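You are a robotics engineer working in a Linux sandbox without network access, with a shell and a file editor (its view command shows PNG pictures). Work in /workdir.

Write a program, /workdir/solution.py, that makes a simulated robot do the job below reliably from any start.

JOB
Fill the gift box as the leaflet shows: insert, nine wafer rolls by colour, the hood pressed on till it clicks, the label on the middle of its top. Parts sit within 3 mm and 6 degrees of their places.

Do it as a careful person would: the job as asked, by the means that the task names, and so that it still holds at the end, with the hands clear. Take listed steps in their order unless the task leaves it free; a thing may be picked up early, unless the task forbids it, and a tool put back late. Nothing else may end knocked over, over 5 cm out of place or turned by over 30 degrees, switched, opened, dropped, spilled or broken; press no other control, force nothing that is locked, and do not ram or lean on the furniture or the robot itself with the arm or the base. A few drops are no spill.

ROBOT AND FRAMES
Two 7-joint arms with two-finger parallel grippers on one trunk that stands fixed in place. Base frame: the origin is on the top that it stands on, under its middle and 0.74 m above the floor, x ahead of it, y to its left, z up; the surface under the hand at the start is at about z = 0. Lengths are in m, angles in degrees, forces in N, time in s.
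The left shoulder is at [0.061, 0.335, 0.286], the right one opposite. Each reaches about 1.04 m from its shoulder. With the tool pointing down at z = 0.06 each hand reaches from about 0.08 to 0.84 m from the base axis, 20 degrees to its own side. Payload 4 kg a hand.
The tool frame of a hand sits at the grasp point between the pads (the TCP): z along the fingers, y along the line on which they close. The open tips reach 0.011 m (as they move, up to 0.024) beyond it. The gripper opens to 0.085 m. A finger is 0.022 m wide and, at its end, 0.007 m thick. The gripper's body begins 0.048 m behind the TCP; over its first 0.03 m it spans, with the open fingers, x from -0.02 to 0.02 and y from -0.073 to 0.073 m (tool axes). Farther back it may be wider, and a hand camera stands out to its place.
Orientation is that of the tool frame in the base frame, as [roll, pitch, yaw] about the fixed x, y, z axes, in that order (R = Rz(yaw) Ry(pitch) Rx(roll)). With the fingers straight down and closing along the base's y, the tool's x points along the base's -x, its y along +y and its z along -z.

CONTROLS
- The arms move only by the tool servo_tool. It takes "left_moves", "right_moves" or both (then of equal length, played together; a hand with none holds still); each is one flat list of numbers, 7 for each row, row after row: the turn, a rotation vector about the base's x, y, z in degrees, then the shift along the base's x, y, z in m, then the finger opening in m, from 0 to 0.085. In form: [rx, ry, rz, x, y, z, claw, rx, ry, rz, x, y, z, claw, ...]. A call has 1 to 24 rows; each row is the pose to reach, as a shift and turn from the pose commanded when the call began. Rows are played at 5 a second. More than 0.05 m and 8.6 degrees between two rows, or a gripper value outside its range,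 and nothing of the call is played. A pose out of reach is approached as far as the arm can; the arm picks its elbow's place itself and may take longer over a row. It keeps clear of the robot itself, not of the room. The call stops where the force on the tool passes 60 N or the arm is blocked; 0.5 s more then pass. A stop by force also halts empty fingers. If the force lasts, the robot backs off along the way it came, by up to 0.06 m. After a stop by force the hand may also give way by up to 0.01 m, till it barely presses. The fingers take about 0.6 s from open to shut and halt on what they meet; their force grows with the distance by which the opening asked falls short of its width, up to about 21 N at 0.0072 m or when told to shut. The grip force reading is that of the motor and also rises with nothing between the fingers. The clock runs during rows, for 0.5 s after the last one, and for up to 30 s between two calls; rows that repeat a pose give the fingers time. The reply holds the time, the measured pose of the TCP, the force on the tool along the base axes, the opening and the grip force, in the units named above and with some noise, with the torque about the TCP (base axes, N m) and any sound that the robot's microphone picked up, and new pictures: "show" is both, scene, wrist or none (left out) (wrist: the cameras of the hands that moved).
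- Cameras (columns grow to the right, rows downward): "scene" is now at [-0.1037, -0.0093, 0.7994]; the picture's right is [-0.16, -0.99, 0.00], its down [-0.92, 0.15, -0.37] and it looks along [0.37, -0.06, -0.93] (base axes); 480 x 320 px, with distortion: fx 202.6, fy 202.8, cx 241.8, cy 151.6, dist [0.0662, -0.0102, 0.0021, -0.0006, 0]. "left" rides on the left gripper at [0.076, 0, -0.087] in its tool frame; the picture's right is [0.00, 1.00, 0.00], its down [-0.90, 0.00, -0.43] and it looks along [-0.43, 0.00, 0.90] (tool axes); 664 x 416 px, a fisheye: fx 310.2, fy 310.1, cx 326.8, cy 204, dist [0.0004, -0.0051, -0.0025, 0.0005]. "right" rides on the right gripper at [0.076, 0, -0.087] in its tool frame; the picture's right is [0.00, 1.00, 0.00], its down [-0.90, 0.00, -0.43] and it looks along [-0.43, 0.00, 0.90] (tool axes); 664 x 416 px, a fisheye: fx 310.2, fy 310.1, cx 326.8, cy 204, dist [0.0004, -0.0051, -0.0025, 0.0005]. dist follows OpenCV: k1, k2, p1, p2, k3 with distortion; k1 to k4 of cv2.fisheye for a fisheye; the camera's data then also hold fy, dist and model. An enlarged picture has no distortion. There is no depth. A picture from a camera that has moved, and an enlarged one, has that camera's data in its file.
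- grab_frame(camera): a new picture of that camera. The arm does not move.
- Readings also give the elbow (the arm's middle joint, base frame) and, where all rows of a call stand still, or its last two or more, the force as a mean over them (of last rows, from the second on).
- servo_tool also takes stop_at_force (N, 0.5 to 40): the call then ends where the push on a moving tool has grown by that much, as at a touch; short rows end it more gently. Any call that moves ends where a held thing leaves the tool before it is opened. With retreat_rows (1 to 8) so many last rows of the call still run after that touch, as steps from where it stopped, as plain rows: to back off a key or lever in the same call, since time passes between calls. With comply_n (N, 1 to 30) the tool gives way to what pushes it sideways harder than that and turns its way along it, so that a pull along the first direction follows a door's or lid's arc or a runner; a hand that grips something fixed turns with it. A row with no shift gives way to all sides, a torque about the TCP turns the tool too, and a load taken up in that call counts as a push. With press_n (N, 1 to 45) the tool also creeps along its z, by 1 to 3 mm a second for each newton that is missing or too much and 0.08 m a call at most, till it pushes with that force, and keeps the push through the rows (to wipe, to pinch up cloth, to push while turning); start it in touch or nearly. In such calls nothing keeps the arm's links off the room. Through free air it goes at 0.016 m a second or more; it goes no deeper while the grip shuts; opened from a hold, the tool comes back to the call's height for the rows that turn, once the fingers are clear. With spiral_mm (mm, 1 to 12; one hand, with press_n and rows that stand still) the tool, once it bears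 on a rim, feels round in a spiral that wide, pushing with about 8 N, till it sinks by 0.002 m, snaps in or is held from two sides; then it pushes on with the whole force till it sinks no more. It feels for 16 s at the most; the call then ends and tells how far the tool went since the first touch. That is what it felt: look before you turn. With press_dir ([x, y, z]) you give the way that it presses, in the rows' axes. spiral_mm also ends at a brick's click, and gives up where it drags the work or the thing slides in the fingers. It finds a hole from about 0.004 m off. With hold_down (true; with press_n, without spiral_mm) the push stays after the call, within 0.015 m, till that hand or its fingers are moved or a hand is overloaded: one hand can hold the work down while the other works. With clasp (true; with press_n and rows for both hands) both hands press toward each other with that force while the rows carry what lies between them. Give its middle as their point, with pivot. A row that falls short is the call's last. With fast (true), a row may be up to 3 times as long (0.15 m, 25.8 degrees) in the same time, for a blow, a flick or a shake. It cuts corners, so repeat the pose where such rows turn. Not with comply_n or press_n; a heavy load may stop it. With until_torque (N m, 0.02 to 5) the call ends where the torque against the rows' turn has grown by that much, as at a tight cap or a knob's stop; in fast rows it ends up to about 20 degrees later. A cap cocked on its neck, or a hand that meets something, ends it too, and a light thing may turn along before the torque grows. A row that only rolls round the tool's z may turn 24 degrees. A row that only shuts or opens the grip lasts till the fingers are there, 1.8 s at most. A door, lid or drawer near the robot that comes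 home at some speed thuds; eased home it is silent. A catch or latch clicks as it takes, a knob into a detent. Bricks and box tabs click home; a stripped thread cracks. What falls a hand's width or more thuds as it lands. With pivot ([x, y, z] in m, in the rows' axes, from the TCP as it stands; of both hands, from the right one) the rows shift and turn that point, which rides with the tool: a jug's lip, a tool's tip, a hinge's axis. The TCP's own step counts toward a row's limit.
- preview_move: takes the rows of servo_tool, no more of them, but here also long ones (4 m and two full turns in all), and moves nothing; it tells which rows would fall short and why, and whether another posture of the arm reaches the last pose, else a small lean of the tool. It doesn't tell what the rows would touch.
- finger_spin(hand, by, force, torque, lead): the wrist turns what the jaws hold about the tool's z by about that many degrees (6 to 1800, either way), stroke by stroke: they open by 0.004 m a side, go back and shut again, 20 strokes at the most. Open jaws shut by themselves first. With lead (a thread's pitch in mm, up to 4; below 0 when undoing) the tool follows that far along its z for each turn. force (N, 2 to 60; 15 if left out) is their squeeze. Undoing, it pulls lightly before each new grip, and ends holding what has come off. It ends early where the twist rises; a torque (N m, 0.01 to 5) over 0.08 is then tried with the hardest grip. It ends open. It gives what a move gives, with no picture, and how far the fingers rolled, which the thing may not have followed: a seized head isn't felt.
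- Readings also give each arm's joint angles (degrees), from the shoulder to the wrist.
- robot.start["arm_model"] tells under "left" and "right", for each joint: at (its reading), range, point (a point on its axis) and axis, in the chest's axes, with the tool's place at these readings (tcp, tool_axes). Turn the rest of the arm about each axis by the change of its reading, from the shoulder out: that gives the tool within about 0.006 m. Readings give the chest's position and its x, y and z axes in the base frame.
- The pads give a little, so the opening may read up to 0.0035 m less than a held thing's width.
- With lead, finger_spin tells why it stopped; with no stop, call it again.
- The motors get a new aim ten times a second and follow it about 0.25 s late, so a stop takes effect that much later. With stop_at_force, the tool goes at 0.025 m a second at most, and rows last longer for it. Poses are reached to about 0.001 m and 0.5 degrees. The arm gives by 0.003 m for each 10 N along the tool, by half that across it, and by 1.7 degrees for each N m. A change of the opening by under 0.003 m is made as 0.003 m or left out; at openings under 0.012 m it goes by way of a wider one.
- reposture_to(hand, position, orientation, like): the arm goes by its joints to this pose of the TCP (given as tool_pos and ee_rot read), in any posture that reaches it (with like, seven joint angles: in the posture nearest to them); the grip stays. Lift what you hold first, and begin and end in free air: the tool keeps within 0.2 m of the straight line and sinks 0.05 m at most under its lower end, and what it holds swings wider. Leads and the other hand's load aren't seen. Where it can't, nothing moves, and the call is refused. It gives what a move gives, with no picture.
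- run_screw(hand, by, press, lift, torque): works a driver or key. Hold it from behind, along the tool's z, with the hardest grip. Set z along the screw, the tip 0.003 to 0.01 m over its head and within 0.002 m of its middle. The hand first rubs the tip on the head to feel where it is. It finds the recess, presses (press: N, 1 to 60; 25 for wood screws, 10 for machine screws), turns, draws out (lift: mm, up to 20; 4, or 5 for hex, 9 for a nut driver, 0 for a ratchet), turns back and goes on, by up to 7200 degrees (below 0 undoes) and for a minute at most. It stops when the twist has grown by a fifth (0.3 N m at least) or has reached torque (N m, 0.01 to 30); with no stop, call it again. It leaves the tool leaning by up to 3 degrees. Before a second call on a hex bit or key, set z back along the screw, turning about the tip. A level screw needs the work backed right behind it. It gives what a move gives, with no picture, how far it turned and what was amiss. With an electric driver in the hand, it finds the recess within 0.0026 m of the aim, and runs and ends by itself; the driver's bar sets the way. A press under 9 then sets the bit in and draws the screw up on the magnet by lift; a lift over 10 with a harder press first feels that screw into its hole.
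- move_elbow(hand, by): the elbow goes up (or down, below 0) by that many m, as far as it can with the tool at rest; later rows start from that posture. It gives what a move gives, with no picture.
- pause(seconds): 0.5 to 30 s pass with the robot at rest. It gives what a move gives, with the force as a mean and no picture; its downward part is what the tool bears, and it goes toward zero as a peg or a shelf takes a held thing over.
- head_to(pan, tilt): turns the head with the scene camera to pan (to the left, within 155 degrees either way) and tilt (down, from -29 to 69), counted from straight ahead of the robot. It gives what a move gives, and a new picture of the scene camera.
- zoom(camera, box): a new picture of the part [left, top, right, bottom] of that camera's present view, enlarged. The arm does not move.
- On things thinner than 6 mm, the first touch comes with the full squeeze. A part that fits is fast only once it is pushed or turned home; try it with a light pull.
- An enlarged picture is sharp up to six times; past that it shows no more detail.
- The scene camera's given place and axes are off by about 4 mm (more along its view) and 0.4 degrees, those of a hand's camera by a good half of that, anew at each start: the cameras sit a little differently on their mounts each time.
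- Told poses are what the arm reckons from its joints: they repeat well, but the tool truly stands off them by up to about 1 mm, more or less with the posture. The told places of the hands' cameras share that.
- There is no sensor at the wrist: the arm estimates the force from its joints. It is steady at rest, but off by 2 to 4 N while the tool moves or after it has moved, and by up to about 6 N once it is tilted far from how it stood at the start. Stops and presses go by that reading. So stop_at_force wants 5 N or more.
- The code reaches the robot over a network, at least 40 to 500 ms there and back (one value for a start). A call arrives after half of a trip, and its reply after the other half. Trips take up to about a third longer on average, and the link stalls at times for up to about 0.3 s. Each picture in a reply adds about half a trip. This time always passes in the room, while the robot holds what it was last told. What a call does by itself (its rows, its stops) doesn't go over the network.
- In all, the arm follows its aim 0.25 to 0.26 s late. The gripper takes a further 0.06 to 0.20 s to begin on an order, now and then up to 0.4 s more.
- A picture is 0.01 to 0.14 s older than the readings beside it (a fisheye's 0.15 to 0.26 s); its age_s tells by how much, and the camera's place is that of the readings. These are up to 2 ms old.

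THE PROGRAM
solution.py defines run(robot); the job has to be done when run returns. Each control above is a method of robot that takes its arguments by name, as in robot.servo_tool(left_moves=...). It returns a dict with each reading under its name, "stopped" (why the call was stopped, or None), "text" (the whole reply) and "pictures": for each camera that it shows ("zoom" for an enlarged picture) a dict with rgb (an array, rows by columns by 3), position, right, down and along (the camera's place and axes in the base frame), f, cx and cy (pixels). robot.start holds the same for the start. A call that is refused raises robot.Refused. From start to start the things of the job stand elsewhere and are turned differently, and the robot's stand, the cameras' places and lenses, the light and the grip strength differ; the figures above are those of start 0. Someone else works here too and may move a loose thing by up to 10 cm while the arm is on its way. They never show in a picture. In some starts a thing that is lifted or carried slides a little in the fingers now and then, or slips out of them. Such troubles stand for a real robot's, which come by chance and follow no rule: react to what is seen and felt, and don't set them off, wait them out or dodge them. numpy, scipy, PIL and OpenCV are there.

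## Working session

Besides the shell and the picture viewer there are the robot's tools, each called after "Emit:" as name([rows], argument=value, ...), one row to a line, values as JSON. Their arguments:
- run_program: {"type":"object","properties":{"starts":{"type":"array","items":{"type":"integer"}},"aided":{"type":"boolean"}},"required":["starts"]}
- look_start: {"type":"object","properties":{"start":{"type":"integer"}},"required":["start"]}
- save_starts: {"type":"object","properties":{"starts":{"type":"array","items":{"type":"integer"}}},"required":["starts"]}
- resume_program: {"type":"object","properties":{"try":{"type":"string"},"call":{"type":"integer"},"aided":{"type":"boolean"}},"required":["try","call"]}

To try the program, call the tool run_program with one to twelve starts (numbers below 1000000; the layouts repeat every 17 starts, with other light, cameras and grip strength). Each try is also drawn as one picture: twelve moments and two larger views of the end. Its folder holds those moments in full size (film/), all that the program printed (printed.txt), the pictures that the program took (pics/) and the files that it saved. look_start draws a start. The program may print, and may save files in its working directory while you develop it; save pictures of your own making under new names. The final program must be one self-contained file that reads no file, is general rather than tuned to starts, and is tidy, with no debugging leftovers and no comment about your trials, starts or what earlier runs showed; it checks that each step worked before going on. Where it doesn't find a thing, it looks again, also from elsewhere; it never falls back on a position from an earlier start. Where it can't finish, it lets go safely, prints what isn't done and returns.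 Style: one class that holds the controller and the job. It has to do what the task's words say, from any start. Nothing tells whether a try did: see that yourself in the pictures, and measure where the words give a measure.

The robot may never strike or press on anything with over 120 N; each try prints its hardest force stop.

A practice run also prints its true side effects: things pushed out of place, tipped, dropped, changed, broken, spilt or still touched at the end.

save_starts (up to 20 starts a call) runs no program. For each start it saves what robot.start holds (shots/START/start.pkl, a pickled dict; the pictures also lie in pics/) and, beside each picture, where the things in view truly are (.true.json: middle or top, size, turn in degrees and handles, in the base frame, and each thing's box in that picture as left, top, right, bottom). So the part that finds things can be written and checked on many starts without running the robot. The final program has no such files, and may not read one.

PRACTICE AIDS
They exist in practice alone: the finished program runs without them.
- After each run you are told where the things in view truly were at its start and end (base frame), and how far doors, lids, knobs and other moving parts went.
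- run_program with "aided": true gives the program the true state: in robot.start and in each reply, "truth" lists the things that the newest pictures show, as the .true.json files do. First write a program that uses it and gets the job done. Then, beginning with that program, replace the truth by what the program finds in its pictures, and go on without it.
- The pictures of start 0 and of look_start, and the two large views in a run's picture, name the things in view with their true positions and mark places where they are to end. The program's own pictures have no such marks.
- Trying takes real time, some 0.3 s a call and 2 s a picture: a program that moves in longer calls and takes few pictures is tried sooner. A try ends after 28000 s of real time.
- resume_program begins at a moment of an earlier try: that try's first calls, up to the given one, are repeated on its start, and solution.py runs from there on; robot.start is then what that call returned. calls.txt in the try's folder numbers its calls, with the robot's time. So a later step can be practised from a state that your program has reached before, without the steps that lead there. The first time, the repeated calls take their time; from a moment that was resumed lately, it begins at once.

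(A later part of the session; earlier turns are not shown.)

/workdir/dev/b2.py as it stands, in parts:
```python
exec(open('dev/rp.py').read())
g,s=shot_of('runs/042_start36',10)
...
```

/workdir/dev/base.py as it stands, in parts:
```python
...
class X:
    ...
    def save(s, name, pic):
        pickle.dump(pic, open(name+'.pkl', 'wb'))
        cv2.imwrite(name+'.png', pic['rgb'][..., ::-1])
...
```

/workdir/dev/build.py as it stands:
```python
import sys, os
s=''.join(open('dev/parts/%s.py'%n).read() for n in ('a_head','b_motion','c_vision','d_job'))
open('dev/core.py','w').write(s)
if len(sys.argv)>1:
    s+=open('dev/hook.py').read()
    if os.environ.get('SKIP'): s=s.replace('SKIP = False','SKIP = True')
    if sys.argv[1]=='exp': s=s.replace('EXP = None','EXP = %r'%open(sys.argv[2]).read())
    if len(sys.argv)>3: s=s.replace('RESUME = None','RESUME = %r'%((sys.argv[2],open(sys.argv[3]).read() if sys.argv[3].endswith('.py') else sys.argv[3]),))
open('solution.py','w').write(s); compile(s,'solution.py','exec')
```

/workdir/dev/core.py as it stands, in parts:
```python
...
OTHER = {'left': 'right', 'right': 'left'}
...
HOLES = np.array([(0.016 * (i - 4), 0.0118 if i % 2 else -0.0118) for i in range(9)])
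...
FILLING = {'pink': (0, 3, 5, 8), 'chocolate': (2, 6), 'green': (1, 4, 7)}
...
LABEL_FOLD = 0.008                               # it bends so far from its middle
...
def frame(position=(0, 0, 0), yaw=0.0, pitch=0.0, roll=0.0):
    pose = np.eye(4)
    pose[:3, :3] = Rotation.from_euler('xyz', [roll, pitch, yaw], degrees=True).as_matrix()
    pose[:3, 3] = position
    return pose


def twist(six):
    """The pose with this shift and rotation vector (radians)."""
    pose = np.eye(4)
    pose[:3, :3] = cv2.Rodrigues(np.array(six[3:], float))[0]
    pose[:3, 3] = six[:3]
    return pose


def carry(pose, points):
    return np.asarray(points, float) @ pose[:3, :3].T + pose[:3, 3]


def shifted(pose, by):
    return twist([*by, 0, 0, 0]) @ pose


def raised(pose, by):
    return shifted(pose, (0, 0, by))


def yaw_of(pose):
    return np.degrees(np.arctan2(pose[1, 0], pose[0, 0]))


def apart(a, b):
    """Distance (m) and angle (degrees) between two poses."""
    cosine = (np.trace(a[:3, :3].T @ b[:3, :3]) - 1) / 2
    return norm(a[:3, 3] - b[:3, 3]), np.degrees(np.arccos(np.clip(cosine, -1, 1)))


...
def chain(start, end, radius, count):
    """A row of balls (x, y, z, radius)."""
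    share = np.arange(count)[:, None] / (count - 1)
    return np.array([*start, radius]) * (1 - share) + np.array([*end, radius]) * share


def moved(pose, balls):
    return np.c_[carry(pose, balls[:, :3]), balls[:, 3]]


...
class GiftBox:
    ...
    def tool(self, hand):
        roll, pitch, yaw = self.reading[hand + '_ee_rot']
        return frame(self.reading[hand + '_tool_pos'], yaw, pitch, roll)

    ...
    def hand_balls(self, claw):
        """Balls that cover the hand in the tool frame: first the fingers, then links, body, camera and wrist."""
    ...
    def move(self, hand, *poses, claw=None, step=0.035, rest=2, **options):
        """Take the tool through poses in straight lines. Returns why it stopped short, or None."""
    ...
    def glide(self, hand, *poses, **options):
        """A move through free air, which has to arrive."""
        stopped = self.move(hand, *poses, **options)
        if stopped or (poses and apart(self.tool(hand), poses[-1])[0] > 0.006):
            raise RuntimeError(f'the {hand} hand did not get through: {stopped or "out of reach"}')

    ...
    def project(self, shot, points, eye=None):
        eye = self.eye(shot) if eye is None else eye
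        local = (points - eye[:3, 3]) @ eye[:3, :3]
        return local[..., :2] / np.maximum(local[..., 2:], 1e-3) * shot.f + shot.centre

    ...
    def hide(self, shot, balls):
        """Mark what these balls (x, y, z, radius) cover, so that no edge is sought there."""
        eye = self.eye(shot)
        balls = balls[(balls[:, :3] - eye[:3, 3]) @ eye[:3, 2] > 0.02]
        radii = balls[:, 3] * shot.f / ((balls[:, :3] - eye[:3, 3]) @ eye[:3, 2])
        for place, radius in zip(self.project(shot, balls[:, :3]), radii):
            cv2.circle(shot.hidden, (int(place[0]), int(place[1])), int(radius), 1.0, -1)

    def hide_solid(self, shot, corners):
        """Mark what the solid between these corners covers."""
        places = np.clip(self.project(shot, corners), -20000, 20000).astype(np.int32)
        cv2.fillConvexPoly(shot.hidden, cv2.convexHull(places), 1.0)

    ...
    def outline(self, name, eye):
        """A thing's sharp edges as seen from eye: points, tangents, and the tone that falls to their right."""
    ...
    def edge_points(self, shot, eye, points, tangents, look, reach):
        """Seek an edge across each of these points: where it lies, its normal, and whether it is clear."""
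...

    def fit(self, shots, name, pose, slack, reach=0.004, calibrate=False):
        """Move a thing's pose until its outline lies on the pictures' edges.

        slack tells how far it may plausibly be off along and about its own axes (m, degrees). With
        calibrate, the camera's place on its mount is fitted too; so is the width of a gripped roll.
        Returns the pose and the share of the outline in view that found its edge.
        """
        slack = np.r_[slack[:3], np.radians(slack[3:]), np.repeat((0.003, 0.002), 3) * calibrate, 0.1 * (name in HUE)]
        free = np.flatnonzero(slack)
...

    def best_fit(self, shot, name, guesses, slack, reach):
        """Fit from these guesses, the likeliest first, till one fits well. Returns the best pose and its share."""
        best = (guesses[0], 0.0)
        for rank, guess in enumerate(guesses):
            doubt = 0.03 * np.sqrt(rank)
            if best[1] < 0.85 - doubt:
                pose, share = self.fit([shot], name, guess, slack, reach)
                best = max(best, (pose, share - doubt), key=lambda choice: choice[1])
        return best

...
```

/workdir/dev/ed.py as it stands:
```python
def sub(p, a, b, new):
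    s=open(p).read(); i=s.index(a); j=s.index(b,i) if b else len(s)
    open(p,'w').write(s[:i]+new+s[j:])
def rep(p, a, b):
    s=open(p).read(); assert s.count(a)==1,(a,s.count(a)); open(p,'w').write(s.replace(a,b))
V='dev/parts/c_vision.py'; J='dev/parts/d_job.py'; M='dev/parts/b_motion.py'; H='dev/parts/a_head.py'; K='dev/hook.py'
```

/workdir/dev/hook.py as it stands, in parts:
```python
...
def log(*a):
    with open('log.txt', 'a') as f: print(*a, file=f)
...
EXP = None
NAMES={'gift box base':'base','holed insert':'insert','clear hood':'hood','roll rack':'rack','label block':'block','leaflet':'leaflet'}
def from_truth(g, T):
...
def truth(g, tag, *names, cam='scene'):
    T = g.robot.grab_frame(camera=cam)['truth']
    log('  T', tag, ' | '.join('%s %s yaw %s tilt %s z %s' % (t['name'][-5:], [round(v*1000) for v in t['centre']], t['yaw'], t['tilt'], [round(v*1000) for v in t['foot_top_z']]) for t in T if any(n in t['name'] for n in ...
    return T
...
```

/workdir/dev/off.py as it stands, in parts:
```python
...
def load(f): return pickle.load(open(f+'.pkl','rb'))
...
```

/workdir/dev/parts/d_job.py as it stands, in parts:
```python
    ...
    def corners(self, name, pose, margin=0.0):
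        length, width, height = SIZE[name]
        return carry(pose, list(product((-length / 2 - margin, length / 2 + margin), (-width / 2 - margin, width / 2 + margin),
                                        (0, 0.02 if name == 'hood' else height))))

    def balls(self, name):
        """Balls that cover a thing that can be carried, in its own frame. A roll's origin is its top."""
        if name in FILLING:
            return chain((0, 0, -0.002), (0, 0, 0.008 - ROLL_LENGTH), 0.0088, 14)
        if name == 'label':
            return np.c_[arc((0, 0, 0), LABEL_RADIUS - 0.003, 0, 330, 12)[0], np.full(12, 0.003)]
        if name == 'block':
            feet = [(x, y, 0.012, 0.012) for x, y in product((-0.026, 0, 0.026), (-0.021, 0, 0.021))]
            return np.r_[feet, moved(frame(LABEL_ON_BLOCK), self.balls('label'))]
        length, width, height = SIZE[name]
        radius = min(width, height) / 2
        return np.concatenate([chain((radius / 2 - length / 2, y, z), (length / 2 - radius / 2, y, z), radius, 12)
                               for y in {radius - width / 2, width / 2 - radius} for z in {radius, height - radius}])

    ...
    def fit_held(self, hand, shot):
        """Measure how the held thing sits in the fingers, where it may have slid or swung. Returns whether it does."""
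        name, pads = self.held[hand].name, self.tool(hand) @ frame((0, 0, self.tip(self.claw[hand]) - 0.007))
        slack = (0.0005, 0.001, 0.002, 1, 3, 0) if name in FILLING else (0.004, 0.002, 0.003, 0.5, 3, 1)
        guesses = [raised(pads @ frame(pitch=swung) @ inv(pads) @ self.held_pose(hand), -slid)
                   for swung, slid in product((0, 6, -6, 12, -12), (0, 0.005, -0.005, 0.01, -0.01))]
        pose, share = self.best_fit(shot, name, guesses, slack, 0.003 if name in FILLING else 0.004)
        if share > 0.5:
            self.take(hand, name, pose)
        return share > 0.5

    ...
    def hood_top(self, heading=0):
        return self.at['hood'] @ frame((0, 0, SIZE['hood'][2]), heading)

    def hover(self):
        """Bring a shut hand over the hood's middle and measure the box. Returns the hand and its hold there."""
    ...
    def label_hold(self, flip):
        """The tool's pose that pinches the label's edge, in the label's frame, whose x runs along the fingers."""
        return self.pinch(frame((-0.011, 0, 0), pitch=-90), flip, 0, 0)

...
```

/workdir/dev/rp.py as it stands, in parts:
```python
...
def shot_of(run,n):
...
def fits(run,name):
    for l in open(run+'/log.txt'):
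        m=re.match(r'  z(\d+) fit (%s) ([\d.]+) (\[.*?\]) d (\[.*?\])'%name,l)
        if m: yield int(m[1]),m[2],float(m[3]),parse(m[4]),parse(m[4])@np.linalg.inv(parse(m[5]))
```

```bash
cd /workdir; for r in runs/042_* runs/048_*; do echo -n "${r#runs/} "; awk '/^> place_hood/{f=1} /^> press_hood/{f=0} f&&/stop_at_force.: 7/{a=$0; getline; b=$0} END{print a, b}' $r/log.txt | sed -E 's/.*ser (.) .*F (\[[^]]*\]).*err (.*)/\1 \2 \3/' | tr '\n' ' '; grep -A1 HEARD $r/log.txt | grep -A1 snap | tail -1 | sed -E 's/.*ser . \[[^,]*,[^,]*, ([0-9.]+)\].*force.: ([0-9]+).*/snap z \1 F \2/'; done; awk '/^> place_label/{f=1} f' runs/048_start1044/log.txt | grep -vE '^ +err|search' | sed -E 's/,//g; s/ +/ /g; s/\| hood.*//' | cut -c1-150 | awk '/fit label 0.*1[34][0-9]\.[0-9]\|/{f=1} f' | head -32
```

```text
042_start29 l [-1.9, 0.0, -0.1] [-0.1 -0.2 0.0|0.2 -0.1 0.3] snap z 119.3 F 28
042_start30 r [0.6, -2.2, -0.4] [0.1 0.2 -0.1|-0.1 -0.2 0.1] snap z 119.8 F 18
042_start31 l [0.8, 0.7, -0.5] [0.3 -0.3 0.0|0.0 -0.1 0.2] snap z 120.1 F 18
042_start32 l [-1.2, -0.7, -0.4] [-0.5 0.2 0.3|-0.1 -0.1 0.0] snap z 120.3 F 18
042_start33 l [-0.5, 0.3, 0.8] [-0.0 0.5 -0.3|-0.1 0.4 -0.1] snap z 119.7 F 18
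042_start34 l [-0.7, 0.0, 1.6] [0.4 -0.2 0.2|-0.1 -0.2 -0.2] snap z 119.9 F 18
042_start35 l [-1.7, -1.0, -1.3] [0.0 -0.0 -0.4|0.1 0.1 0.3] snap z 119.9 F 18
042_start36   042_start37 r [-2.1, -0.6, -1.3] [0.2 0.3 0.1|-0.2 0.2 -0.1] snap z 119.7 F 18
042_start38 l [1.6, -0.4, 2.7] [0.4 -0.2 -0.3|0.1 0.1 0.0] snap z 119.9 F 18
042_start39 l [2.3, -1.2, -2.0] [0.1 -0.3 -0.2|0.0 0.1 0.1] snap z 120.1 F 28
042_start40 r [-0.6, -2.0, 1.2] [-0.3 0.1 -0.0|-0.0 0.0 0.3] snap z 119.9 F 18
048_start1008 l [0.2, 2.1, -1.0] [0.1 -0.1 0.2|0.1 0.3 -0.1] snap z 120.3 F 18
048_start1015 l [0.4, 1.2, 1.7] [0.5 0.2 0.1|-0.1 0.1 0.1] snap z 119.9 F 18
048_start1026 r [1.0, 0.7, 0.2] [-0.4 -0.0 -0.4|0.2 -0.1 -0.0] snap z 119.8 F 18
048_start1031 l [0.0, 0.4, 0.5] [0.1 0.2 0.2|-0.2 -0.5 -0.2] snap z 120.1 F 18
048_start1032 l [-2.1, -0.4, 0.9] [-0.1 0.1 -0.1|0.2 -0.2 -0.0] snap z 119.3 F 28
048_start1044 r [-0.8, 1.7, 3.2] [0.0 -0.1 -0.1|-0.1 0.4 0.3] snap z 121.1 F 18
048_start1063 l [-0.3, -0.3, -0.3] [0.5 0.4 0.1|0.1 0.2 -0.2] snap z 119.7 F 18
048_start1075 l [-0.6, -0.4, -0.3] [0.1 -0.3 -0.3|0.0 0.2 0.1] snap z 119.9 F 18
048_start1082 l [0.7, -0.4, 1.8] [0.2 -0.1 -0.2|0.1 0.1 -0.3] snap z 119.8 F 18
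048_start1094 l [-1.5, -1.4, 4.3] [0.2 -0.9 2.2|0.5 0.4 0.0] snap z 119.5 F 18
048_start1097 l [0.2, -0.2, 0.6] [-0.0 0.1 -0.2|0.3 0.2 -0.0] snap z 119.8 F 18
048_start36 l [-2.2, 1.0, 2.7] [-0.0 -0.3 0.3|0.1 -0.1 -0.3] snap z 119.6 F 18
 z340 fit label 0.79 [214.6 5.0 149.8|0.0 20.0 128.6] d [-0.8 -1.0 -0.3|0.0 0.0 0.0] 
 z340 fit label 0.30 [215.2 2.0 150.9|0.0 20.0 128.6] d [-1.3 -0.6 -0.2|0.0 0.0 0.0] 
 z340 fit insert 0.77 [216.8 -0.3 4.1|0.0 0.0 68.4] d [1.0 -0.9 0.1|0.0 0.0 -0.2] 
 #341 604s ser r [235.5 -24.9 121.4] [110.0 0.0 -141.4] F [0.9 1.4 -0.6] g 0.3 29.2 
 T label [213 5 113] yaw 41.0 tilt 3 z [108 117] 
 #343 605s ser l [204.7 15.8 180.0] [179.9 0.2 128.0] F [-0.7 -0.8 -0.5] g 0.0 29.4 
 z344 fit label 0.83 [215.4 2.9 108.7|0.0 20.0 128.6] d [-1.0 -1.1 0.2|-0.0 0.0 0.0] 
 z344 fit insert 0.87 [216.4 -0.7 4.2|0.0 0.0 68.3] d [-0.5 0.2 0.2|0.0 0.0 -0.0] 
 #345 607s ser r [235.4 -25.1 117.4] [110.0 0.0 -141.5] F [1.6 0.7 0.5] g 0.3 29.2 
 T label [213 5 108] yaw 41.0 tilt 3 z [104 113] 
 #347 609s ser l [204.5 15.9 128.3] [179.9 0.1 128.5] F [-0.8 -0.1 1.5] g 0.0 26.5 
 T label [213 5 106] yaw 41.0 tilt 12 z [100 113] 
 #349 611s ser l [204.7 15.2 123.4] [179.9 0.3 128.5] F [-0.7 1.9 10.8] g 0.0 27.2 {'press_n': 10 'hold_down': True 'press_dir': [0 0 -1]} ['left_stil
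 #350 613s ser r [235.5 -25.0 120.2] [110.0 -0.2 -141.4] F [-0.3 -2.0 -1.5] g 6.1 0.1 ['left_still pressing with: 10']
 #351 615s ser r [243.9 -35.9 120.4] [110.0 -0.2 -141.5] F [0.4 0.6 0.5] g 6.1 0.0 ['left_still pressing with: 10']
 T label [215 2 101] yaw 41.0 tilt 12 z [97 104] 
 #353 616s ser r [260.6 -56.1 124.2] [110.0 -0.2 -141.4] F [-0.3 0.5 -2.6] g 6.1 0.1 ['left_still pressing with: 10']
 T label [215 2 101] yaw 41.0 tilt 12 z [97 104] 
 #355 619s ser l [205.2 14.7 151.8] [179.9 0.1 128.5] F [0.1 -0.4 -2.5] g 0.0 30.2 
 T label [215 2 98] yaw 41.0 tilt 0 z [97 98] 
 #357 621s ser r [260.4 -55.9 124.2] [110.0 -0.2 -141.4] F [-0.4 0.5 -2.6] g 0.0 29.2 
 #358 622s ser l [204.7 15.2 184.8] [179.8 0.1 128.5] F [-1.3 0.2 -1.3] g 0.0 29.9 
 z359 fit label 0.73 [216.3 1.5 96.2|0.0 0.0 68.3] d [1.0 -1.4 0.0|0.0 0.0 0.0] 
 z359 fit label 0.69 [216.4 1.5 96.2|0.0 0.0 68.3] d [1.5 1.5 0.0|0.0 0.0 0.0] 
 z359 fit insert 0.85 [216.6 -1.0 4.1|0.0 0.0 68.4] d [-0.3 -0.4 0.1|0.0 0.0 0.0] 
 #360 624s ser r [260.4 -55.9 124.2] [110.0 -0.2 -141.4] F [-0.3 0.6 -2.6] g 8.2 0.0 
> press_label #360 []
 #361 625s ser r [260.5 -55.9 163.0] [110.1 -0.2 -141.4] F [2.2 0.6 0.6] g 8.2 0.1 
 #362 631s rep r [320.2 -339.8 350.5] [-180.0 0.1 0.0] F [-0.3 2.3 -0.6] g 8.2 0.1 [-2 -6 0 104 0 82 2] 
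 #363 632s ser r [320.1 -339.8 350.2] [-180.0 0.2 0.0] F [-0.4 2.4 -0.6] g 8.2 0.0 
 #364 634s rep l [217.3 -0.3 190.0] [-179.9 -0.1 158.3] F [-0.2 0.0 -0.4] g 0.0 29.1 [64 16 0 111 0 52 137] 
 #365 636s ser l [217.2 -0.3 190.3] [-179.8 -0.1 158.2] F [-0.1 0.0 -0.4] g 0.0 29.3 
```

```bash
cd /workdir; cat > dev/r1.py <<'E'
exec(open('dev/rp.py').read())
for run in sorted(glob.glob('runs/042_*')+glob.glob('runs/048_*')):
    f=sorted(glob.glob(run+'/s*_place_hood.pkl'))
    if not f: continue
    st=pickle.load(open(f[0],'rb')); T={t['name']:t for t in pickle.load(open(run+'/end.pkl','rb'))}
    b=T['gift box base']; B=frame([*b['centre'][:2],0],b['yaw']); tr=carry(inv(B),T['holed insert']['centre'])[:2]*1000
    A=st['at']; rel=inv(A['base'])@A['insert']; s=1 if abs((yaw_of(A['base'])-b['yaw']+180)%360-180)<90 else -1
    out=[]
    n0=int(f[0].split('/s')[-1][:3]); seen=set()
    for n,_,sh,p,gs in fits(run,'insert'):
        if n>n0 and len(out)<3 and n not in seen and sh>.6:
            seen.add(n); g,shot=shot_of(run,n); base=p@inv(rel)
            g.hide_solid(shot,g.corners('insert',p,.0007))
            for i in range(9): g.hide(shot,moved(p,chain((*HOLES[i],.042),(*HOLES[i],.086),.0105,9)))
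            q,share=g.fit([shot],'base',base,(.002,.002,0,0,0,1),.003); d=inv(q)@p
            out.append('z%d %.2f %s y%.1f'%(n,share,(s*d[:2,3]*1000).round(1),(yaw_of(d)+90)%180-90))
    print(run[5:].replace('start',''),'true',tr.round(1),'belief',(s*rel[:2,3]*1000).round(1),'y%.1f'%((yaw_of(rel)+90)%180-90),'|',' | '.join(out))
E
python dev/r1.py
```

```text
042_29 true [-0.2 -1. ] belief [ 0.5 -0.2] y0.2 | z298 0.34 [-0.  -1.2] y-0.1 | z301 0.86 [ 0.7 -0.7] y-0.0 | z309 0.95 [-0.2 -1.5] y-0.1
042_30 true [-0.1 -1.4] belief [-0.1 -0.3] y0.1 | z314 0.98 [-0.1 -1.8] y0.1 | z317 0.76 [-0.1 -0.6] y0.2 | z325 0.68 [-0.9  0.4] y-0.0
042_31 true [0. 0.] belief [0.6 0.2] y0.0 | z283 0.57 [ 0.5 -0.8] y0.4 | z286 0.97 [ 0.2 -0.3] y0.4 | z294 0.88 [-1.5 -1.1] y0.2
042_32 true [-0.4 -1.4] belief [ 0.1 -0.8] y-0.0 | z322 0.68 [0.1 0.7] y0.1 | z325 0.71 [-0.1 -0.7] y0.1 | z333 0.72 [-1.6  0.2] y0.2
042_33 true [0.1 1. ] belief [0.7 0.6] y0.0 | z287 0.94 [0.2 0.2] y0.0 | z290 0.48 [0.1 0.8] y0.1 | z296 0.96 [ 0.2 -0.8] y-0.4
042_34 true [0. 0.] belief [ 0.4 -0.5] y-0.1 | z291 0.35 [-0.1 -0.5] y0.3 | z294 0.83 [-0.2  0.2] y0.4 | z300 0.35 [-0.1 -0.5] y0.4
042_35 true [0.7 0.8] belief [ 0.3 -0.3] y-0.1 | z318 0.96 [0.3 0.2] y0.1 | z321 0.97 [1.  0.1] y-0.0 | z329 0.82 [-2.4 -0.5] y-0.1
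042_37 true [1. 0.] belief [0.6 0.5] y0.0 | z283 0.98 [0.4 1.8] y0.3 | z286 0.77 [-1.2  0.5] y0.0 | z294 0.57 [ 2.5 -0.5] y-0.2
042_38 true [0. 0.] belief [ 0.1 -0.4] y0.1 | z290 0.98 [0.  0.1] y-0.2 | z293 0.97 [-1.1 -0.2] y-0.1 | z301 0.85 [0.1 0.7] y-0.1
042_39 true [ 0. -0.] belief [-0.7 -0. ] y-0.0 | z284 0.98 [-0.4 -0.2] y0.1 | z287 1.00 [-0.2 -0.1] y0.1 | z295 0.77 [-2.2  0.6] y0.1
042_40 true [ 1.  -0.3] belief [ 0.4 -0. ] y0.0 | z289 0.98 [0.7 1.3] y-0.1 | z292 0.94 [0.4 0.3] y-0.1 | z300 0.96 [1.1 0.8] y-0.3
048_1008 true [0. 0.] belief [-0.1 -0.4] y0.0 | z310 1.00 [ 0.8 -1.6] y0.0 | z313 1.00 [ 0.8 -0.3] y0.0 | z321 0.43 [ 0.4 -0.7] y-0.6
048_1015 true [0.2 1. ] belief [0.5 0.7] y-0.1 | z284 0.00 [0.5 0.7] y-0.1 | z287 1.00 [-0.4  0.6] y-0.2 | z295 0.85 [ 0.3 -0.1] y-0.1
048_1026 true [0. 0.] belief [0.1 0.1] y-0.1 | z289 0.96 [0.1 4.4] y0.1 | z292 0.91 [0.4 0.4] y0.0 | z300 0.62 [ 2.6 -0.6] y-0.1
048_1031 true [-0.8  0.5] belief [0.1 0.5] y-0.0 | z283 0.80 [-0.2  3.5] y-0.1 | z286 0.72 [-0.2  0.4] y0.1 | z294 0.74 [0.5 1.6] y0.3
048_1032 true [ 0. -0.] belief [ 0.  -0.1] y0.1 | z353 0.36 [ 0.6 -0.6] y0.2 | z356 0.74 [-1.6 -1.1] y0.1 | z389 0.91 [-0.7  0.7] y-0.1
048_1044 true [0. 0.] belief [ 0.5 -0.7] y0.0 | z282 0.96 [-0.   0.4] y-0.1 | z285 0.71 [-0.5  0.2] y-0.1 | z293 0.47 [-0.7 -0.1] y0.8
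048_1063 true [-0.5  0.9] belief [-0.   0.4] y0.1 | z283 1.00 [0.1 2.5] y0.2 | z286 0.72 [-1.   0.6] y0.1 | z294 0.82 [-0.4 -0.5] y0.1
048_1075 true [-0.9 -0.4] belief [-0.9 -0.3] y-0.1 | z290 0.33 [-0.7 -0.3] y-0.2 | z293 0.64 [-0.8 -0.2] y-0.3 | z301 0.46 [-0.7 -0.8] y0.5
048_1082 true [0. 0.] belief [-0.3 -0. ] y0.2 | z306 0.96 [0.1 0.3] y0.3 | z309 0.73 [1.  0.1] y0.3 | z317 0.52 [0.5 0.4] y1.2
048_1094 true [0. 0.] belief [-0.1 -0.2] y0.1 | z290 0.76 [0.  2.4] y-0.8 | z293 0.80 [0.3 0.1] y0.5 | z301 0.60 [ 2.4 -0.2] y-0.3
048_1097 true [0.9 0.5] belief [0.6 0.8] y0.0 | z343 0.96 [0.5 1.6] y0.0 | z346 1.00 [0.1 0. ] y-0.2 | z354 0.80 [ 0.5 -0.7] y-0.2
048_36 true [0. 0.] belief [-0.6  0.3] y0.2 | z316 0.36 [-0.4 -0.3] y0.1 | z319 0.64 [-0.   0.4] y-0.0 | z327 0.61 [ 0.8 -0.5] y0.3
```

```bash
cd /workdir; ls runs/048_start1044/s*.pkl | tail -3; cat > dev/e20.py <<'E'
truth(g,'before','hood','base')
hand,hold=g.hover(); spot=g.hood_top()@hold
for force,step in ((18,.0015),(28,.0016),(38,.002)):
    g.glide(hand,raised(spot,.008),step=.01)
    g.move(hand,spot,step=.002,stop_at_force=5)
    g.move(hand,raised(spot,-.0009*force),step=step,stop_at_force=force)
    g.move(hand,raised(spot,.004),step=.005)
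    truth(g,force,'hood','base')
E
python dev/build.py dev /workdir/runs/048_start1044/s297_place_label.pkl dev/e20.py
```

```text
runs/048_start1044/s288_press_hood.pkl
runs/048_start1044/s297_place_label.pkl
runs/048_start1044/s360_press_label.pkl
```

Emit:
resume_program(try="048_start1044", call=297, aided=true)

```text
start 1044: the program ran to its end; ended at 517 s after 20 calls; force stops 0; side effects: none; picture: runs/049_start1044/film.png
truly, at the start (base frame, m): gift box base middle [0.215, -0.003, 0.01], turned -112.0 degrees; holed insert middle [0.171, 0.254, 0.015], turned 84.0 degrees; pink wafer roll middle [0.164, -0.209, 0.048], turned -90.0 degrees; pink wafer roll middle [0.164, -0.261, 0.048], turned -90.0 degrees; pink wafer roll middle [0.164, -0.313, 0.048], turned -90.0 degrees; pink wafer roll middle [0.214, -0.209, 0.048], turned -90.0 degrees; chocolate wafer roll middle [0.214, -0.261, 0.048], turned -90.0 degrees; chocolate wafer roll middle [0.214, -0.313, 0.048], turned -90.0 degrees; green wafer roll middle [0.264, -0.209, 0.048], turned -90.0 degrees; green wafer roll middle [0.264, -0.261, 0.048], turned -90.0 degrees; green wafer roll middle [0.264, -0.313, 0.048], turned -90.0 degrees; gift label middle [0.326, -0.01, 0.046], turned -94.0 degrees; clear hood middle [0.284, 0.233, 0.043], turned -102.0 degrees; leaflet middle [0.503, -0.075, 0.133], turned -90.0 degrees; label block middle [0.352, -0.012, 0.023], turned -94.0 degrees; roll rack middle [0.214, -0.261, 0.015], turned -90.0 degrees
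truly, at the end (base frame, m): gift box base middle [0.216, 0.0, 0.01], turned -111.0 degrees; holed insert middle [0.216, 0.0, 0.019], turned 68.0 degrees; pink wafer roll middle [0.204, -0.064, 0.047], turned -155.0 degrees; pink wafer roll middle [0.2, -0.011, 0.047], turned -142.0 degrees; pink wafer roll middle [0.211, 0.018, 0.047], turned -112.0 degrees; pink wafer roll middle [0.251, 0.055, 0.047], turned -141.0 degrees; chocolate wafer roll middle [0.216, -0.035, 0.047], turned -127.0 degrees; chocolate wafer roll middle [0.24, 0.025, 0.047], turned -112.0 degrees; green wafer roll middle [0.223, 0.048, 0.047], turned -51.0 degrees; green wafer roll middle [0.228, -0.005, 0.047], turned -112.0 degrees; green wafer roll middle [0.187, -0.04, 0.047], turned -82.0 degrees; gift label middle [0.326, -0.01, 0.046], turned -94.0 degrees; clear hood middle [0.216, -0.001, 0.054], turned -112.0 degrees; label block middle [0.352, -0.012, 0.023], turned -94.0 degrees; roll rack middle [0.214, -0.261, 0.015], turned -90.0 degrees; leaflet middle [0.503, -0.075, 0.133], turned -90.0 degrees
```

```bash
cd /workdir; grep -E '^  T|stop_at|HEARD' runs/049_start1044/log.txt | sed -E 's/,//g; s/ +/ /g' | cut -c1-150; ls runs/049_start1044/pics | tail -3; python - <<'E'
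import pickle
for r in ('042_start37','048_start1063','048_start1044'):
  for t in pickle.load(open('runs/%s/end.pkl'%r,'rb')):
    if any(k in t['name'] for k in ('hood',)): print({k:v for k,v in t.items()})
E
```

```text
 T before base [216 -1 10] yaw -111.0 tilt 0 z [0 20] | hood [216 -1 54] yaw -112.0 tilt 0 z [11 97]
 #304 500s ser r [216.4 -0.4 121.1] [179.9 0.1 68.5] F [-0.4 0.4 5.0] g 0.0 27.0 {'stop_at_force': 5} 
 #305 502s ser r [216.4 -0.3 121.1] [179.8 -0.1 68.5] F [0.1 0.7 2.5] g 0.0 26.7 {'stop_at_force': 18} STOP stopped in row 7 (right hand): the force o
 T 18 base [216 -1 10] yaw -111.0 tilt 0 z [0 20] | hood [216 -1 54] yaw -112.0 tilt 0 z [11 97]
 #309 506s ser r [215.8 -1.3 121.3] [179.8 -0.1 68.5] F [-1.4 -0.4 1.9] g 0.0 27.0 {'stop_at_force': 5} STOP stopped in row 6 (right hand): the force 
 #310 509s ser r [216.1 -0.7 121.2] [179.8 -0.1 68.5] F [-0.3 0.2 3.4] g 0.0 26.8 {'stop_at_force': 28} STOP stopped in row 10 (right hand): the force
 T 28 base [216 -1 10] yaw -111.0 tilt 0 z [0 20] | hood [216 -1 54] yaw -112.0 tilt 0 z [11 97]
 #314 513s ser r [216.5 0.0 121.1] [179.8 -0.1 68.4] F [0.2 1.5 1.4] g 0.0 27.2 {'stop_at_force': 5} STOP stopped in row 6 (right hand): the force on 
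 #315 516s ser r [216.8 0.4 121.0] [179.8 -0.1 68.4] F [0.0 1.3 4.7] g 0.0 26.9 {'stop_at_force': 38} STOP stopped in row 10 (right hand): the force o
 T 38 base [216 0 10] yaw -111.0 tilt 0 z [0 20] | hood [216 -1 54] yaw -112.0 tilt 0 z [11 97]
351_scene.png
356_scene.json
356_scene.png
{'name': 'clear hood', 'centre': [0.213, -0.073, 0.053], 'size': [0.173, 0.06, 0.086], 'yaw': -91.0, 'tilt': 0, 'foot_top_z': [0.01, 0.096]}
{'name': 'clear hood', 'centre': [0.311, -0.084, 0.053], 'size': [0.173, 0.06, 0.086], 'yaw': -28.0, 'tilt': 0, 'foot_top_z': [0.01, 0.096]}
{'name': 'clear hood', 'centre': [0.217, -0.003, 0.054], 'size': [0.173, 0.06, 0.086], 'yaw': -112.0, 'tilt': 0, 'foot_top_z': [0.011, 0.097]}
```

```bash
cd /workdir; cat > /tmp/e.py <<'E'
exec(open('dev/ed.py').read())
sub(V,"    def fit(self, shots, name, pose","    def best_fit(",'''    def deform(self, name, points, shape):
        """The label's points, bent at its two folds by these angles; or a roll's, squashed by this share."""
        if name != 'label':
            return points * (1, 1 + shape[0], 1)
        x, y, z = points.T
        strips = np.c_[np.clip(x + LABEL_FOLD, 0, 2 * LABEL_FOLD), np.maximum(x - LABEL_FOLD, 0)]
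        slopes = np.cumsum(shape)
        return np.c_[np.minimum(x, -LABEL_FOLD) + strips @ np.cos(slopes), y, z - strips @ np.sin(slopes)]

    def fit(self, shots, name, pose, slack, reach=0.004, calibrate=False, give=(0, 0)):
        """Move a thing's pose until its outline lies on the pictures' edges.

        slack tells how far it may plausibly be off along and about its own axes (m, degrees), and give how
        far it may be out of shape. With calibrate, the camera's place on its mount is fitted too.
        Returns the pose and the share of the outline in view that found its edge.
        """
        slack = np.r_[slack[:3], np.radians(slack[3:]), np.repeat((0.003, 0.002), 3) * calibrate, give]
        free = np.flatnonzero(slack)

        def unpack(values):
            full = np.zeros(len(slack))
            full[free] = values * slack[free]
            return pose @ twist(full[:6]), [self.eye(shot) @ twist(full[6:12]) for shot in shots], full[12:]

        def misses(values):
            thing, eyes, shape = unpack(values)
            return np.concatenate([
                ((found - self.project(shot, carry(thing, self.deform(name, points, shape)), eye)) * normal).sum(1) / scale
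                for shot, eye, (points, found, normal, scale) in zip(shots, eyes, marks)])

        def cost(values):
            miss = misses(values)
            robust = np.sign(miss) * tolerance * np.sqrt(np.log1p((miss / tolerance) ** 2))
            return np.r_[robust / (2 * tolerance), values]

        values = np.zeros(len(free))
        for span in (reach, 0.6 * reach, max(0.3 * reach, 0.0009), 0.0007):
            (thing, eyes, shape), marks, in_view, tolerance = unpack(values), [], 0, span / 5
            for shot, eye in zip(shots, eyes):
                pieces = []
                for points, tangents, look in self.outline(name, carry(inv(thing), eye[:3, 3])):
                    found, normal, scale, seen, clear = self.edge_points(
                        shot, eye, carry(thing, self.deform(name, points, shape)), tangents @ thing[:3, :3].T, look, span)
                    pieces.append((points[clear], found[clear], normal[clear], np.full(clear.sum(), scale)))
                    in_view += seen.sum()
                marks.append([np.concatenate(column) for column in zip(*pieces)])
            if sum(len(mark[0]) for mark in marks) < 15:
                return pose, 0.0
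            values = least_squares(cost, values, method='lm', diff_step=1e-4, xtol=1e-5).x
        thing, eyes, self.shape = unpack(values)
        share = float((abs(misses(values)) < 0.0004).sum() / in_view)
        if calibrate and share > 0.6:
            self.trim[shots[0].camera] = inv(shots[0].told) @ eyes[0]
        return thing, share

''')
rep(V,"def best_fit(self, shot, name, guesses, slack, reach):","def best_fit(self, shot, name, guesses, slack, reach, give=(0, 0)):")
rep(V,"self.fit([shot], name, guess, slack, reach)","self.fit([shot], name, guess, slack, reach, give=give)")
rep(J,"""        slack = (0.0005, 0.001, 0.002, 1, 3, 0) if name in FILLING else (0.004, 0.002, 0.003, 0.5, 3, 1)
""","")
rep(J,"""        pose, share = self.best_fit(shot, name, guesses, slack, 0.003 if name in FILLING else 0.004)
""","""        if name in FILLING:
            pose, share = self.best_fit(shot, name, guesses, (0.0005, 0.001, 0.002, 1, 3, 0), 0.003, give=(0.1, 0))
        else:
            pose, share = self.best_fit(shot, name, guesses, (0.004, 0.002, 0.003, 0.5, 3, 1), 0.004)
""")
E
python /tmp/e.py; python dev/build.py >/dev/null
cat > dev/l1.py <<'E'
exec(open('dev/rp.py').read())
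rows=[]
for run in sorted(glob.glob('runs/042_*')+glob.glob('runs/048_*')+['runs/033_start3','runs/033_start10']):
    L=list(fits(run,'label')); I={n:p for n,_,sh,p,gs in fits(run,'insert') if sh>.55}
    held=sorted({n for n,_,sh,p,gs in L if p[2,3]>.104})[-2:]
    if len(held)<2: continue
    st=pickle.load(open(sorted(glob.glob(run+'/s*_place_label.pkl'))[-1],'rb')); 
    out=[]; 
    lay=min(n for n,_,sh,p,gs in L if n>held[1]); g,s=shot_of(run,lay); g.note=lambda *a:None
    fin=max([(sh,p) for n,_,sh,p,gs in L if n==lay],key=lambda x:x[0])[1]; fin[2,3]=.0962; fin=g.fit([s],'label',fin,(.002,.002,0,0,0,0),.0025)[0]
    rel=inv(st['at']['insert'])@st['at']['hood']
    for n in held:
        g,s=shot_of(run,n); other=OTHER[s.camera]
        old=max([(sh,p) for k,_,sh,p,gs in L if k==n],key=lambda x:x[0])[1]
        hd=yaw_of(old); top=frame((I[n]@rel)[:3,3]*(1,1,0)+(0,0,.096),hd)
        kin=min((g.tool(other)@inv(g.label_hold(f)) for f in (90,-90)),key=lambda p:apart(p,old)[1])
        g.hide(s,moved(g.tool(other),g.hand_balls(0)+(0,0,0,.002)))
        gs=[shifted(old,(0,0,kin[2,3]-old[2,3])),kin]
        res=[(*g.fit([s],'label',q,(.002,.002,.0003,0,0,0),.004,give=(.25,.15)),g.shape) for q in gs]
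        p,sh,shape=max(res,key=lambda x:x[1])
        P1=lambda q:carry(inv(top)@q,(-LABEL_FOLD,0,0))*1000
        out.append((sh,np.degrees(shape),P1(p),P1(old),P1(kin),P1(p)-P1(kin),P1(old)-P1(kin)))
    # tool pose at pinning
    txt=open(run+'/log.txt').read(); m=re.findall(r'ser %s (\[.*?\])'%other[0],txt[txt.index('z%d fit label'%held[1]):])[0]
    mv=top[:3,:3].T@(np.array(eval(m))-g.tool(other)[:3,3]*1000)
    e=carry(inv(frame((I[lay]@rel)[:3,3],hd)),fin[:3,3])[:2]*1000
    new=out[1][2]+mv; od=out[1][3]+mv; kn=out[1][4]+mv
    rows.append([*e,*new,*od,*kn])
    print(run[5:].replace('start',''),'sh %.2f %.2f'%(out[0][0],out[1][0]),'bend',out[0][1].round(0),out[1][1].round(0),'d',out[0][5][:2].round(1),out[1][5].round(1),'P1',new.round(1),'old',od.round(1),'final',e.round(1))
a=np.array(rows); np.save('/tmp/l1.npy',a)
for nm,k in (('new',2),('old',5),('kin',8)):
    pred=a[:,k]+np.sqrt(256-np.minimum(a[:,k+2],14)**2)-8; r=a[:,0]-pred; r2=a[:,0]-a[:,k]; rl=a[:,1]-a[:,k+1]
    print(nm,'along(h) %.2f+-%.2f along %.2f+-%.2f lateral %.2f+-%.2f'%(r.mean(),r.std(),r2.mean(),r2.std(),rl.mean(),rl.std()))
print('final sd',a[:,:2].std(0),a[:,:2].mean(0))
E
python dev/l1.py
```

```text
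033_10 sh 0.96 0.44 bend [18. -1.] [-13.  -2.] d [ 3.2 -1.5] [ 0.6 -1.9 -0. ] P1 [-4.4 -0.  14.4] old [-4.4  0.3 11. ] final [-0.5 -0.3]
033_3 sh 0.92 1.00 bend [ 8. -5.] [ 7. -8.] d [2.  0.1] [ 1.5  0.2 -0.7] P1 [-2.8 -0.1 13.3] old [-3.9  0.  11.3] final [-0.2 -0.3]
042_29 sh 0.88 0.47 bend [12. -5.] [13.  1.] d [ 6.5 -0.6] [ 3.7 -1.2  0.2] P1 [-4.1 -0.5 15.6] old [-3.6 -0.  11.5] final [0.  0.8]
042_30 sh 0.90 0.46 bend [17. -3.] [-3. -2.] d [5.4 2.3] [2.4 1.6 0.2] P1 [-4.7 -0.  15.2] old [-4.   0.  11.1] final [0.5 0.6]
042_31 sh 0.92 0.98 bend [14. -3.] [17. -3.] d [ 0.8 -1. ] [ 0.9 -0.9 -0.4] P1 [-2.8  0.2 13.1] old [-4.1  0.2 11.8] final [-0.   0.1]
042_32 sh 0.90 1.00 bend [11. -4.] [12. -5.] d [ 2.9 -0.6] [ 2.7 -0.7 -0.5] P1 [-3.  -0.3 13.8] old [-4.1 -0.4 11.5] final [-0.6  0.6]
042_33 sh 0.59 0.49 bend [23.  8.] [-16.  -3.] d [ 3.9 -0.5] [ 2.3 -0.9 -0.3] P1 [-3.8 -0.3 14.5] old [-4.4  0.1 11.9] final [-0.2  0. ]
042_34 sh 0.90 0.54 bend [14. -2.] [-17.  -5.] d [2.3 1.7] [ 1.   1.5 -0.3] P1 [-3.5 -0.2 14. ] old [-4.2 -0.2 11.6] final [-0.7 -0.4]
042_35 sh 0.98 0.98 bend [15.  3.] [19.  2.] d [-0.  -0.1] [ 0.5 -0.1 -0.3] P1 [-1.1  0.  13.8] old [-3.7  0.  11.5] final [-0.4 -0.1]
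042_37 sh 0.83 0.90 bend [ 8. -5.] [ 8. -8.] d [1.5 0.2] [ 1.4 -0.1 -0.8] P1 [-2.9 -0.3 13.5] old [-4.4 -0.1 11.1] final [ 0.1 -2.1]
042_38 sh 0.94 0.95 bend [13. -0.] [20.  2.] d [3.1 0. ] [ 3.8 -0.7 -1. ] P1 [-2.2  0.  12.1] old [-4.6  0.1 10.3] final [ 0.7 -0.3]
042_39 sh 1.00 0.98 bend [14.  5.] [15.  4.] d [-1.4 -2.4] [-1.6 -2.1 -0.6] P1 [-2.2  0.1 12.8] old [-3.8  0.  11.3] final [-0.2  0. ]
042_40 sh 0.90 0.66 bend [16. -1.] [23. 12.] d [2.3 0.6] [ 2.2  0.7 -0.7] P1 [-2.1  0.  13.8] old [-4.   0.  11.4] final [-0.1  0. ]
048_1008 sh 0.54 0.43 bend [19.  6.] [11.  2.] d [ 4.1 -1.4] [ 1.4 -2.3 -0.5] P1 [-4.8 -0.7 14.8] old [-3.7  0.1 11.4] final [-0.2 -0.5]
048_1015 sh 0.91 0.95 bend [12. -5.] [12. -3.] d [5.8 0.7] [ 5.4  0.5 -0.6] P1 [-2.2  0.4 14.6] old [-3.9  0.3 11.3] final [-0.4  1.3]
048_1026 sh 0.96 1.00 bend [17. -1.] [16. -3.] d [ 4.9 -2.2] [ 4.  -2.  -0.7] P1 [-2.4  0.  13.9] old [-4. -0. 12.] final [ 0.  -0.2]
048_1031 sh 0.86 0.46 bend [17. -4.] [-10.  -3.] d [6.7 0.8] [4.  0.4 0. ] P1 [-4.5 -0.6 14.8] old [-4.4 -0.2 11.3] final [-0.   0.3]
048_1032 sh 0.74 0.85 bend [10. -2.] [10. -0.] d [ 3.9 -1.9] [ 4.1 -1.5 -0.7] P1 [-1.9  0.1 14.1] old [-3.8  0.4 11.3] final [-0.3 -0.1]
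048_1044 sh 0.92 0.81 bend [14.  5.] [-7. -1.] d [ 3.1 -2.1] [ 1.8 -1.7 -0.7] P1 [-3.4 -0.6 11.5] old [-3.9 -0.5 11.3] final [ 2.4 -0.6]
048_1063 sh 0.94 0.49 bend [15. -4.] [-11.  -4.] d [4.6 0.6] [ 3.  -0.3 -0. ] P1 [-4.2 -1.1 15.2] old [-4.1 -0.8 12. ] final [-0.7  0. ]
048_1075 sh 0.67 0.43 bend [23.  8.] [14.  0.] d [3.6 0.8] [ 0.7 -0.6  0.2] P1 [-4.7 -0.6 15.1] old [-4.2  0.3 11.4] final [-0.6  0.3]
048_1082 sh 0.84 0.41 bend [14. -2.] [9. 2.] d [ 4.2 -0.3] [0.9 0.1 0.3] P1 [-5.   0.2 15.2] old [-4.2 -0.1 11. ] final [-0.5 -0.4]
048_1094 sh 0.69 0.57 bend [24. 11.] [26.  6.] d [5.7 0.2] [ 4.7  0.6 -0.6] P1 [-1.5 -0.1 14.3] old [-3.2 -0.2 11.4] final [ 0.2 -0. ]
048_1097 sh 0.92 0.90 bend [14. -3.] [17.  5.] d [3.4 0.3] [ 3.7 -0.2 -0.8] P1 [-2.2 -0.3 13.5] old [-4.3 -0.3 11.6] final [-0.4 -0.1]
048_36 sh 0.94 0.53 bend [17.  1.] [25.  9.] d [ 2.9 -1.2] [ 2.4 -0.8 -0.9] P1 [-2.1  0.2 14. ] old [-4.  -0.1 11.4] final [ 0.2 -0.6]
new along(h) 2.78+-1.44 along 3.06+-1.24 lateral 0.09+-0.67
old along(h) 0.73+-0.62 along 3.95+-0.65 lateral -0.05+-0.62
kin along(h) 5.37+-1.92 along 5.35+-1.86 lateral -0.40+-1.28
final sd [0.611 0.607] [-0.079 -0.084]
```

```bash
cd /workdir; python - <<'E'
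s=open('dev/l1.py').read()
a=s.index("        gs=[shifted"); b=s.index("        P1=lambda")
s=s[:a]+"""        eye=g.eye(s)[:3,3]; nrm=kin[:3,2]; ray=old[:3,3]-eye; q=old.copy(); q[:3,3]=eye+ray*((kin[:3,3]-eye)@nrm)/(ray@nrm)
        p,sh=g.fit([s],'label',q,(.002,.002,0,0,0,0),.0025); shape=np.zeros(2)
"""+s[b:]
s=s.replace("'bend',out[0][1].round(0),out[1][1].round(0),","")
s+="""
for nm,k in (('new',2),('old',5)):
    X=np.c_[np.ones(len(a)),a[:,k+2]-a[:,k+2].mean()]; y=a[:,0]-a[:,k]; c=np.linalg.lstsq(X,y,rcond=None)[0]; r=y-X@c
    print(nm,'mean z',a[:,k+2].mean().round(2),c,'sd',r.std().round(2),'max',abs(r).max().round(2))
"""
open('dev/l2.py','w').write(s)
E
python dev/l2.py | cut -c1-150
```

```text
033_10 sh 0.69 0.79 d [ 1.8 -1.4] [ 1.6 -1.4 -0.6] P1 [-3.4  0.4 13.9] old [-4.4  0.3 11. ] final [-0.5 -0.3]
033_3 sh 0.78 0.79 d [ 1.1 -0. ] [ 1.1  0.1 -0.6] P1 [-3.2 -0.2 13.4] old [-3.9  0.  11.3] final [-0.2 -0.3]
042_29 sh 0.93 0.80 d [ 5.4 -0.3] [ 4.9 -0.4 -1.8] P1 [-2.9  0.4 13.7] old [-3.6 -0.  11.5] final [0.  0.8]
042_30 sh 0.73 0.86 d [4.  2.1] [ 4.1  1.8 -1.5] P1 [-3.   0.2 13.5] old [-4.   0.  11.1] final [0.5 0.6]
042_31 sh 0.81 0.90 d [ 0.2 -1.1] [ 0.2 -0.9 -0.1] P1 [-3.5  0.1 13.4] old [-4.1  0.2 11.8] final [-0.   0.1]
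042_32 sh 0.76 0.90 d [ 2.2 -0.3] [ 2.1 -0.3 -0.8] P1 [-3.5  0.1 13.6] old [-4.1 -0.4 11.5] final [-0.6  0.6]
042_33 sh 0.76 0.88 d [ 2.7 -0.5] [ 2.5 -0.4 -0.9] P1 [-3.6  0.2 13.9] old [-4.4  0.1 11.9] final [-0.2  0. ]
042_34 sh 0.79 0.85 d [1.4 1.6] [ 1.1  1.6 -0.4] P1 [-3.3 -0.  14. ] old [-4.2 -0.2 11.6] final [-0.7 -0.4]
042_35 sh 0.64 0.85 d [-1.1 -0.2] [-0.9  0.2  0.3] P1 [-2.5  0.3 14.4] old [-3.7  0.  11.5] final [-0.4 -0.1]
042_37 sh 0.67 0.72 d [0.6 0.2] [ 0.9 -0.3 -0.5] P1 [-3.4 -0.5 13.8] old [-4.4 -0.1 11.1] final [ 0.1 -2.1]
042_38 sh 0.79 0.74 d [ 2.1 -0.1] [ 2.2 -0.6 -0.8] P1 [-3.8  0.1 12.3] old [-4.6  0.1 10.3] final [ 0.7 -0.3]
042_39 sh 0.64 0.88 d [-2.  -2.3] [-2.1 -1.9  0.8] P1 [-2.7  0.3 14.2] old [-3.8  0.  11.3] final [-0.2  0. ]
042_40 sh 0.77 0.78 d [1.  0.8] [ 1.2  0.8 -0.4] P1 [-3.   0.1 14.1] old [-4.   0.  11.4] final [-0.1  0. ]
048_1008 sh 0.74 0.76 d [ 3.3 -0.7] [ 3.3 -0.8 -1.2] P1 [-2.9  0.8 14.2] old [-3.7  0.1 11.4] final [-0.2 -0.5]
048_1015 sh 0.91 0.93 d [4.7 1. ] [ 4.6  0.8 -1.7] P1 [-3.1  0.7 13.5] old [-3.9  0.3 11.3] final [-0.4  1.3]
048_1026 sh 0.86 0.90 d [ 3.3 -1.9] [ 3.  -2.  -1.1] P1 [-3.4  0.  13.5] old [-4. -0. 12.] final [ 0.  -0.2]
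048_1031 sh 0.78 0.88 d [5.2 0.6] [ 4.8  1.  -1.7] P1 [-3.6 -0.  13.1] old [-4.4 -0.2 11.3] final [-0.   0.3]
048_1032 sh 0.78 0.72 d [ 2.9 -1.9] [ 3.1 -1.5 -1.1] P1 [-2.9  0.1 13.7] old [-3.8  0.4 11.3] final [-0.3 -0.1]
048_1044 sh 0.78 0.83 d [ 1.6 -2. ] [ 1.5 -1.7 -0.5] P1 [-3.8 -0.6 11.6] old [-3.9 -0.5 11.3] final [ 2.4 -0.6]
048_1063 sh 0.86 0.80 d [3.5 0.5] [ 3.8  0.2 -1.4] P1 [-3.4 -0.6 13.9] old [-4.1 -0.8 12. ] final [-0.7  0. ]
048_1075 sh 0.69 0.71 d [2.5 0.6] [ 2.2  0.3 -0.8] P1 [-3.2  0.3 14.1] old [-4.2  0.3 11.4] final [-0.6  0.3]
048_1082 sh 0.82 0.69 d [ 3.  -0.4] [ 3.  -0.5 -1. ] P1 [-2.9 -0.4 13.8] old [-4.2 -0.1 11. ] final [-0.5 -0.4]
048_1094 sh 0.76 0.95 d [3.9 0.5] [ 3.9  0.7 -1.4] P1 [-2.3  0.1 13.5] old [-3.2 -0.2 11.4] final [ 0.2 -0. ]
048_1097 sh 0.86 0.90 d [2.5 0.1] [ 2.3  0.  -0.8] P1 [-3.6 -0.1 13.5] old [-4.3 -0.3 11.6] final [-0.4 -0.1]
048_36 sh 0.71 0.67 d [ 1.6 -1.1] [ 1.6 -1.  -0.6] P1 [-2.9  0.  14.3] old [-4.  -0.1 11.4] final [ 0.2 -0.6]
new along(h) 2.71+-0.40 along 3.12+-0.79 lateral -0.15+-0.53
old along(h) 0.73+-0.62 along 3.95+-0.65 lateral -0.05+-0.62
kin along(h) 5.37+-1.92 along 5.35+-1.86 lateral -0.40+-1.28
final sd [0.611 0.607] [-0.079 -0.084]
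new mean z 13.63 [ 3.117 -1.158] sd 0.38 max 0.78
old mean z 11.4 [ 3.947 -0.668] sd 0.6 max 2.27
```

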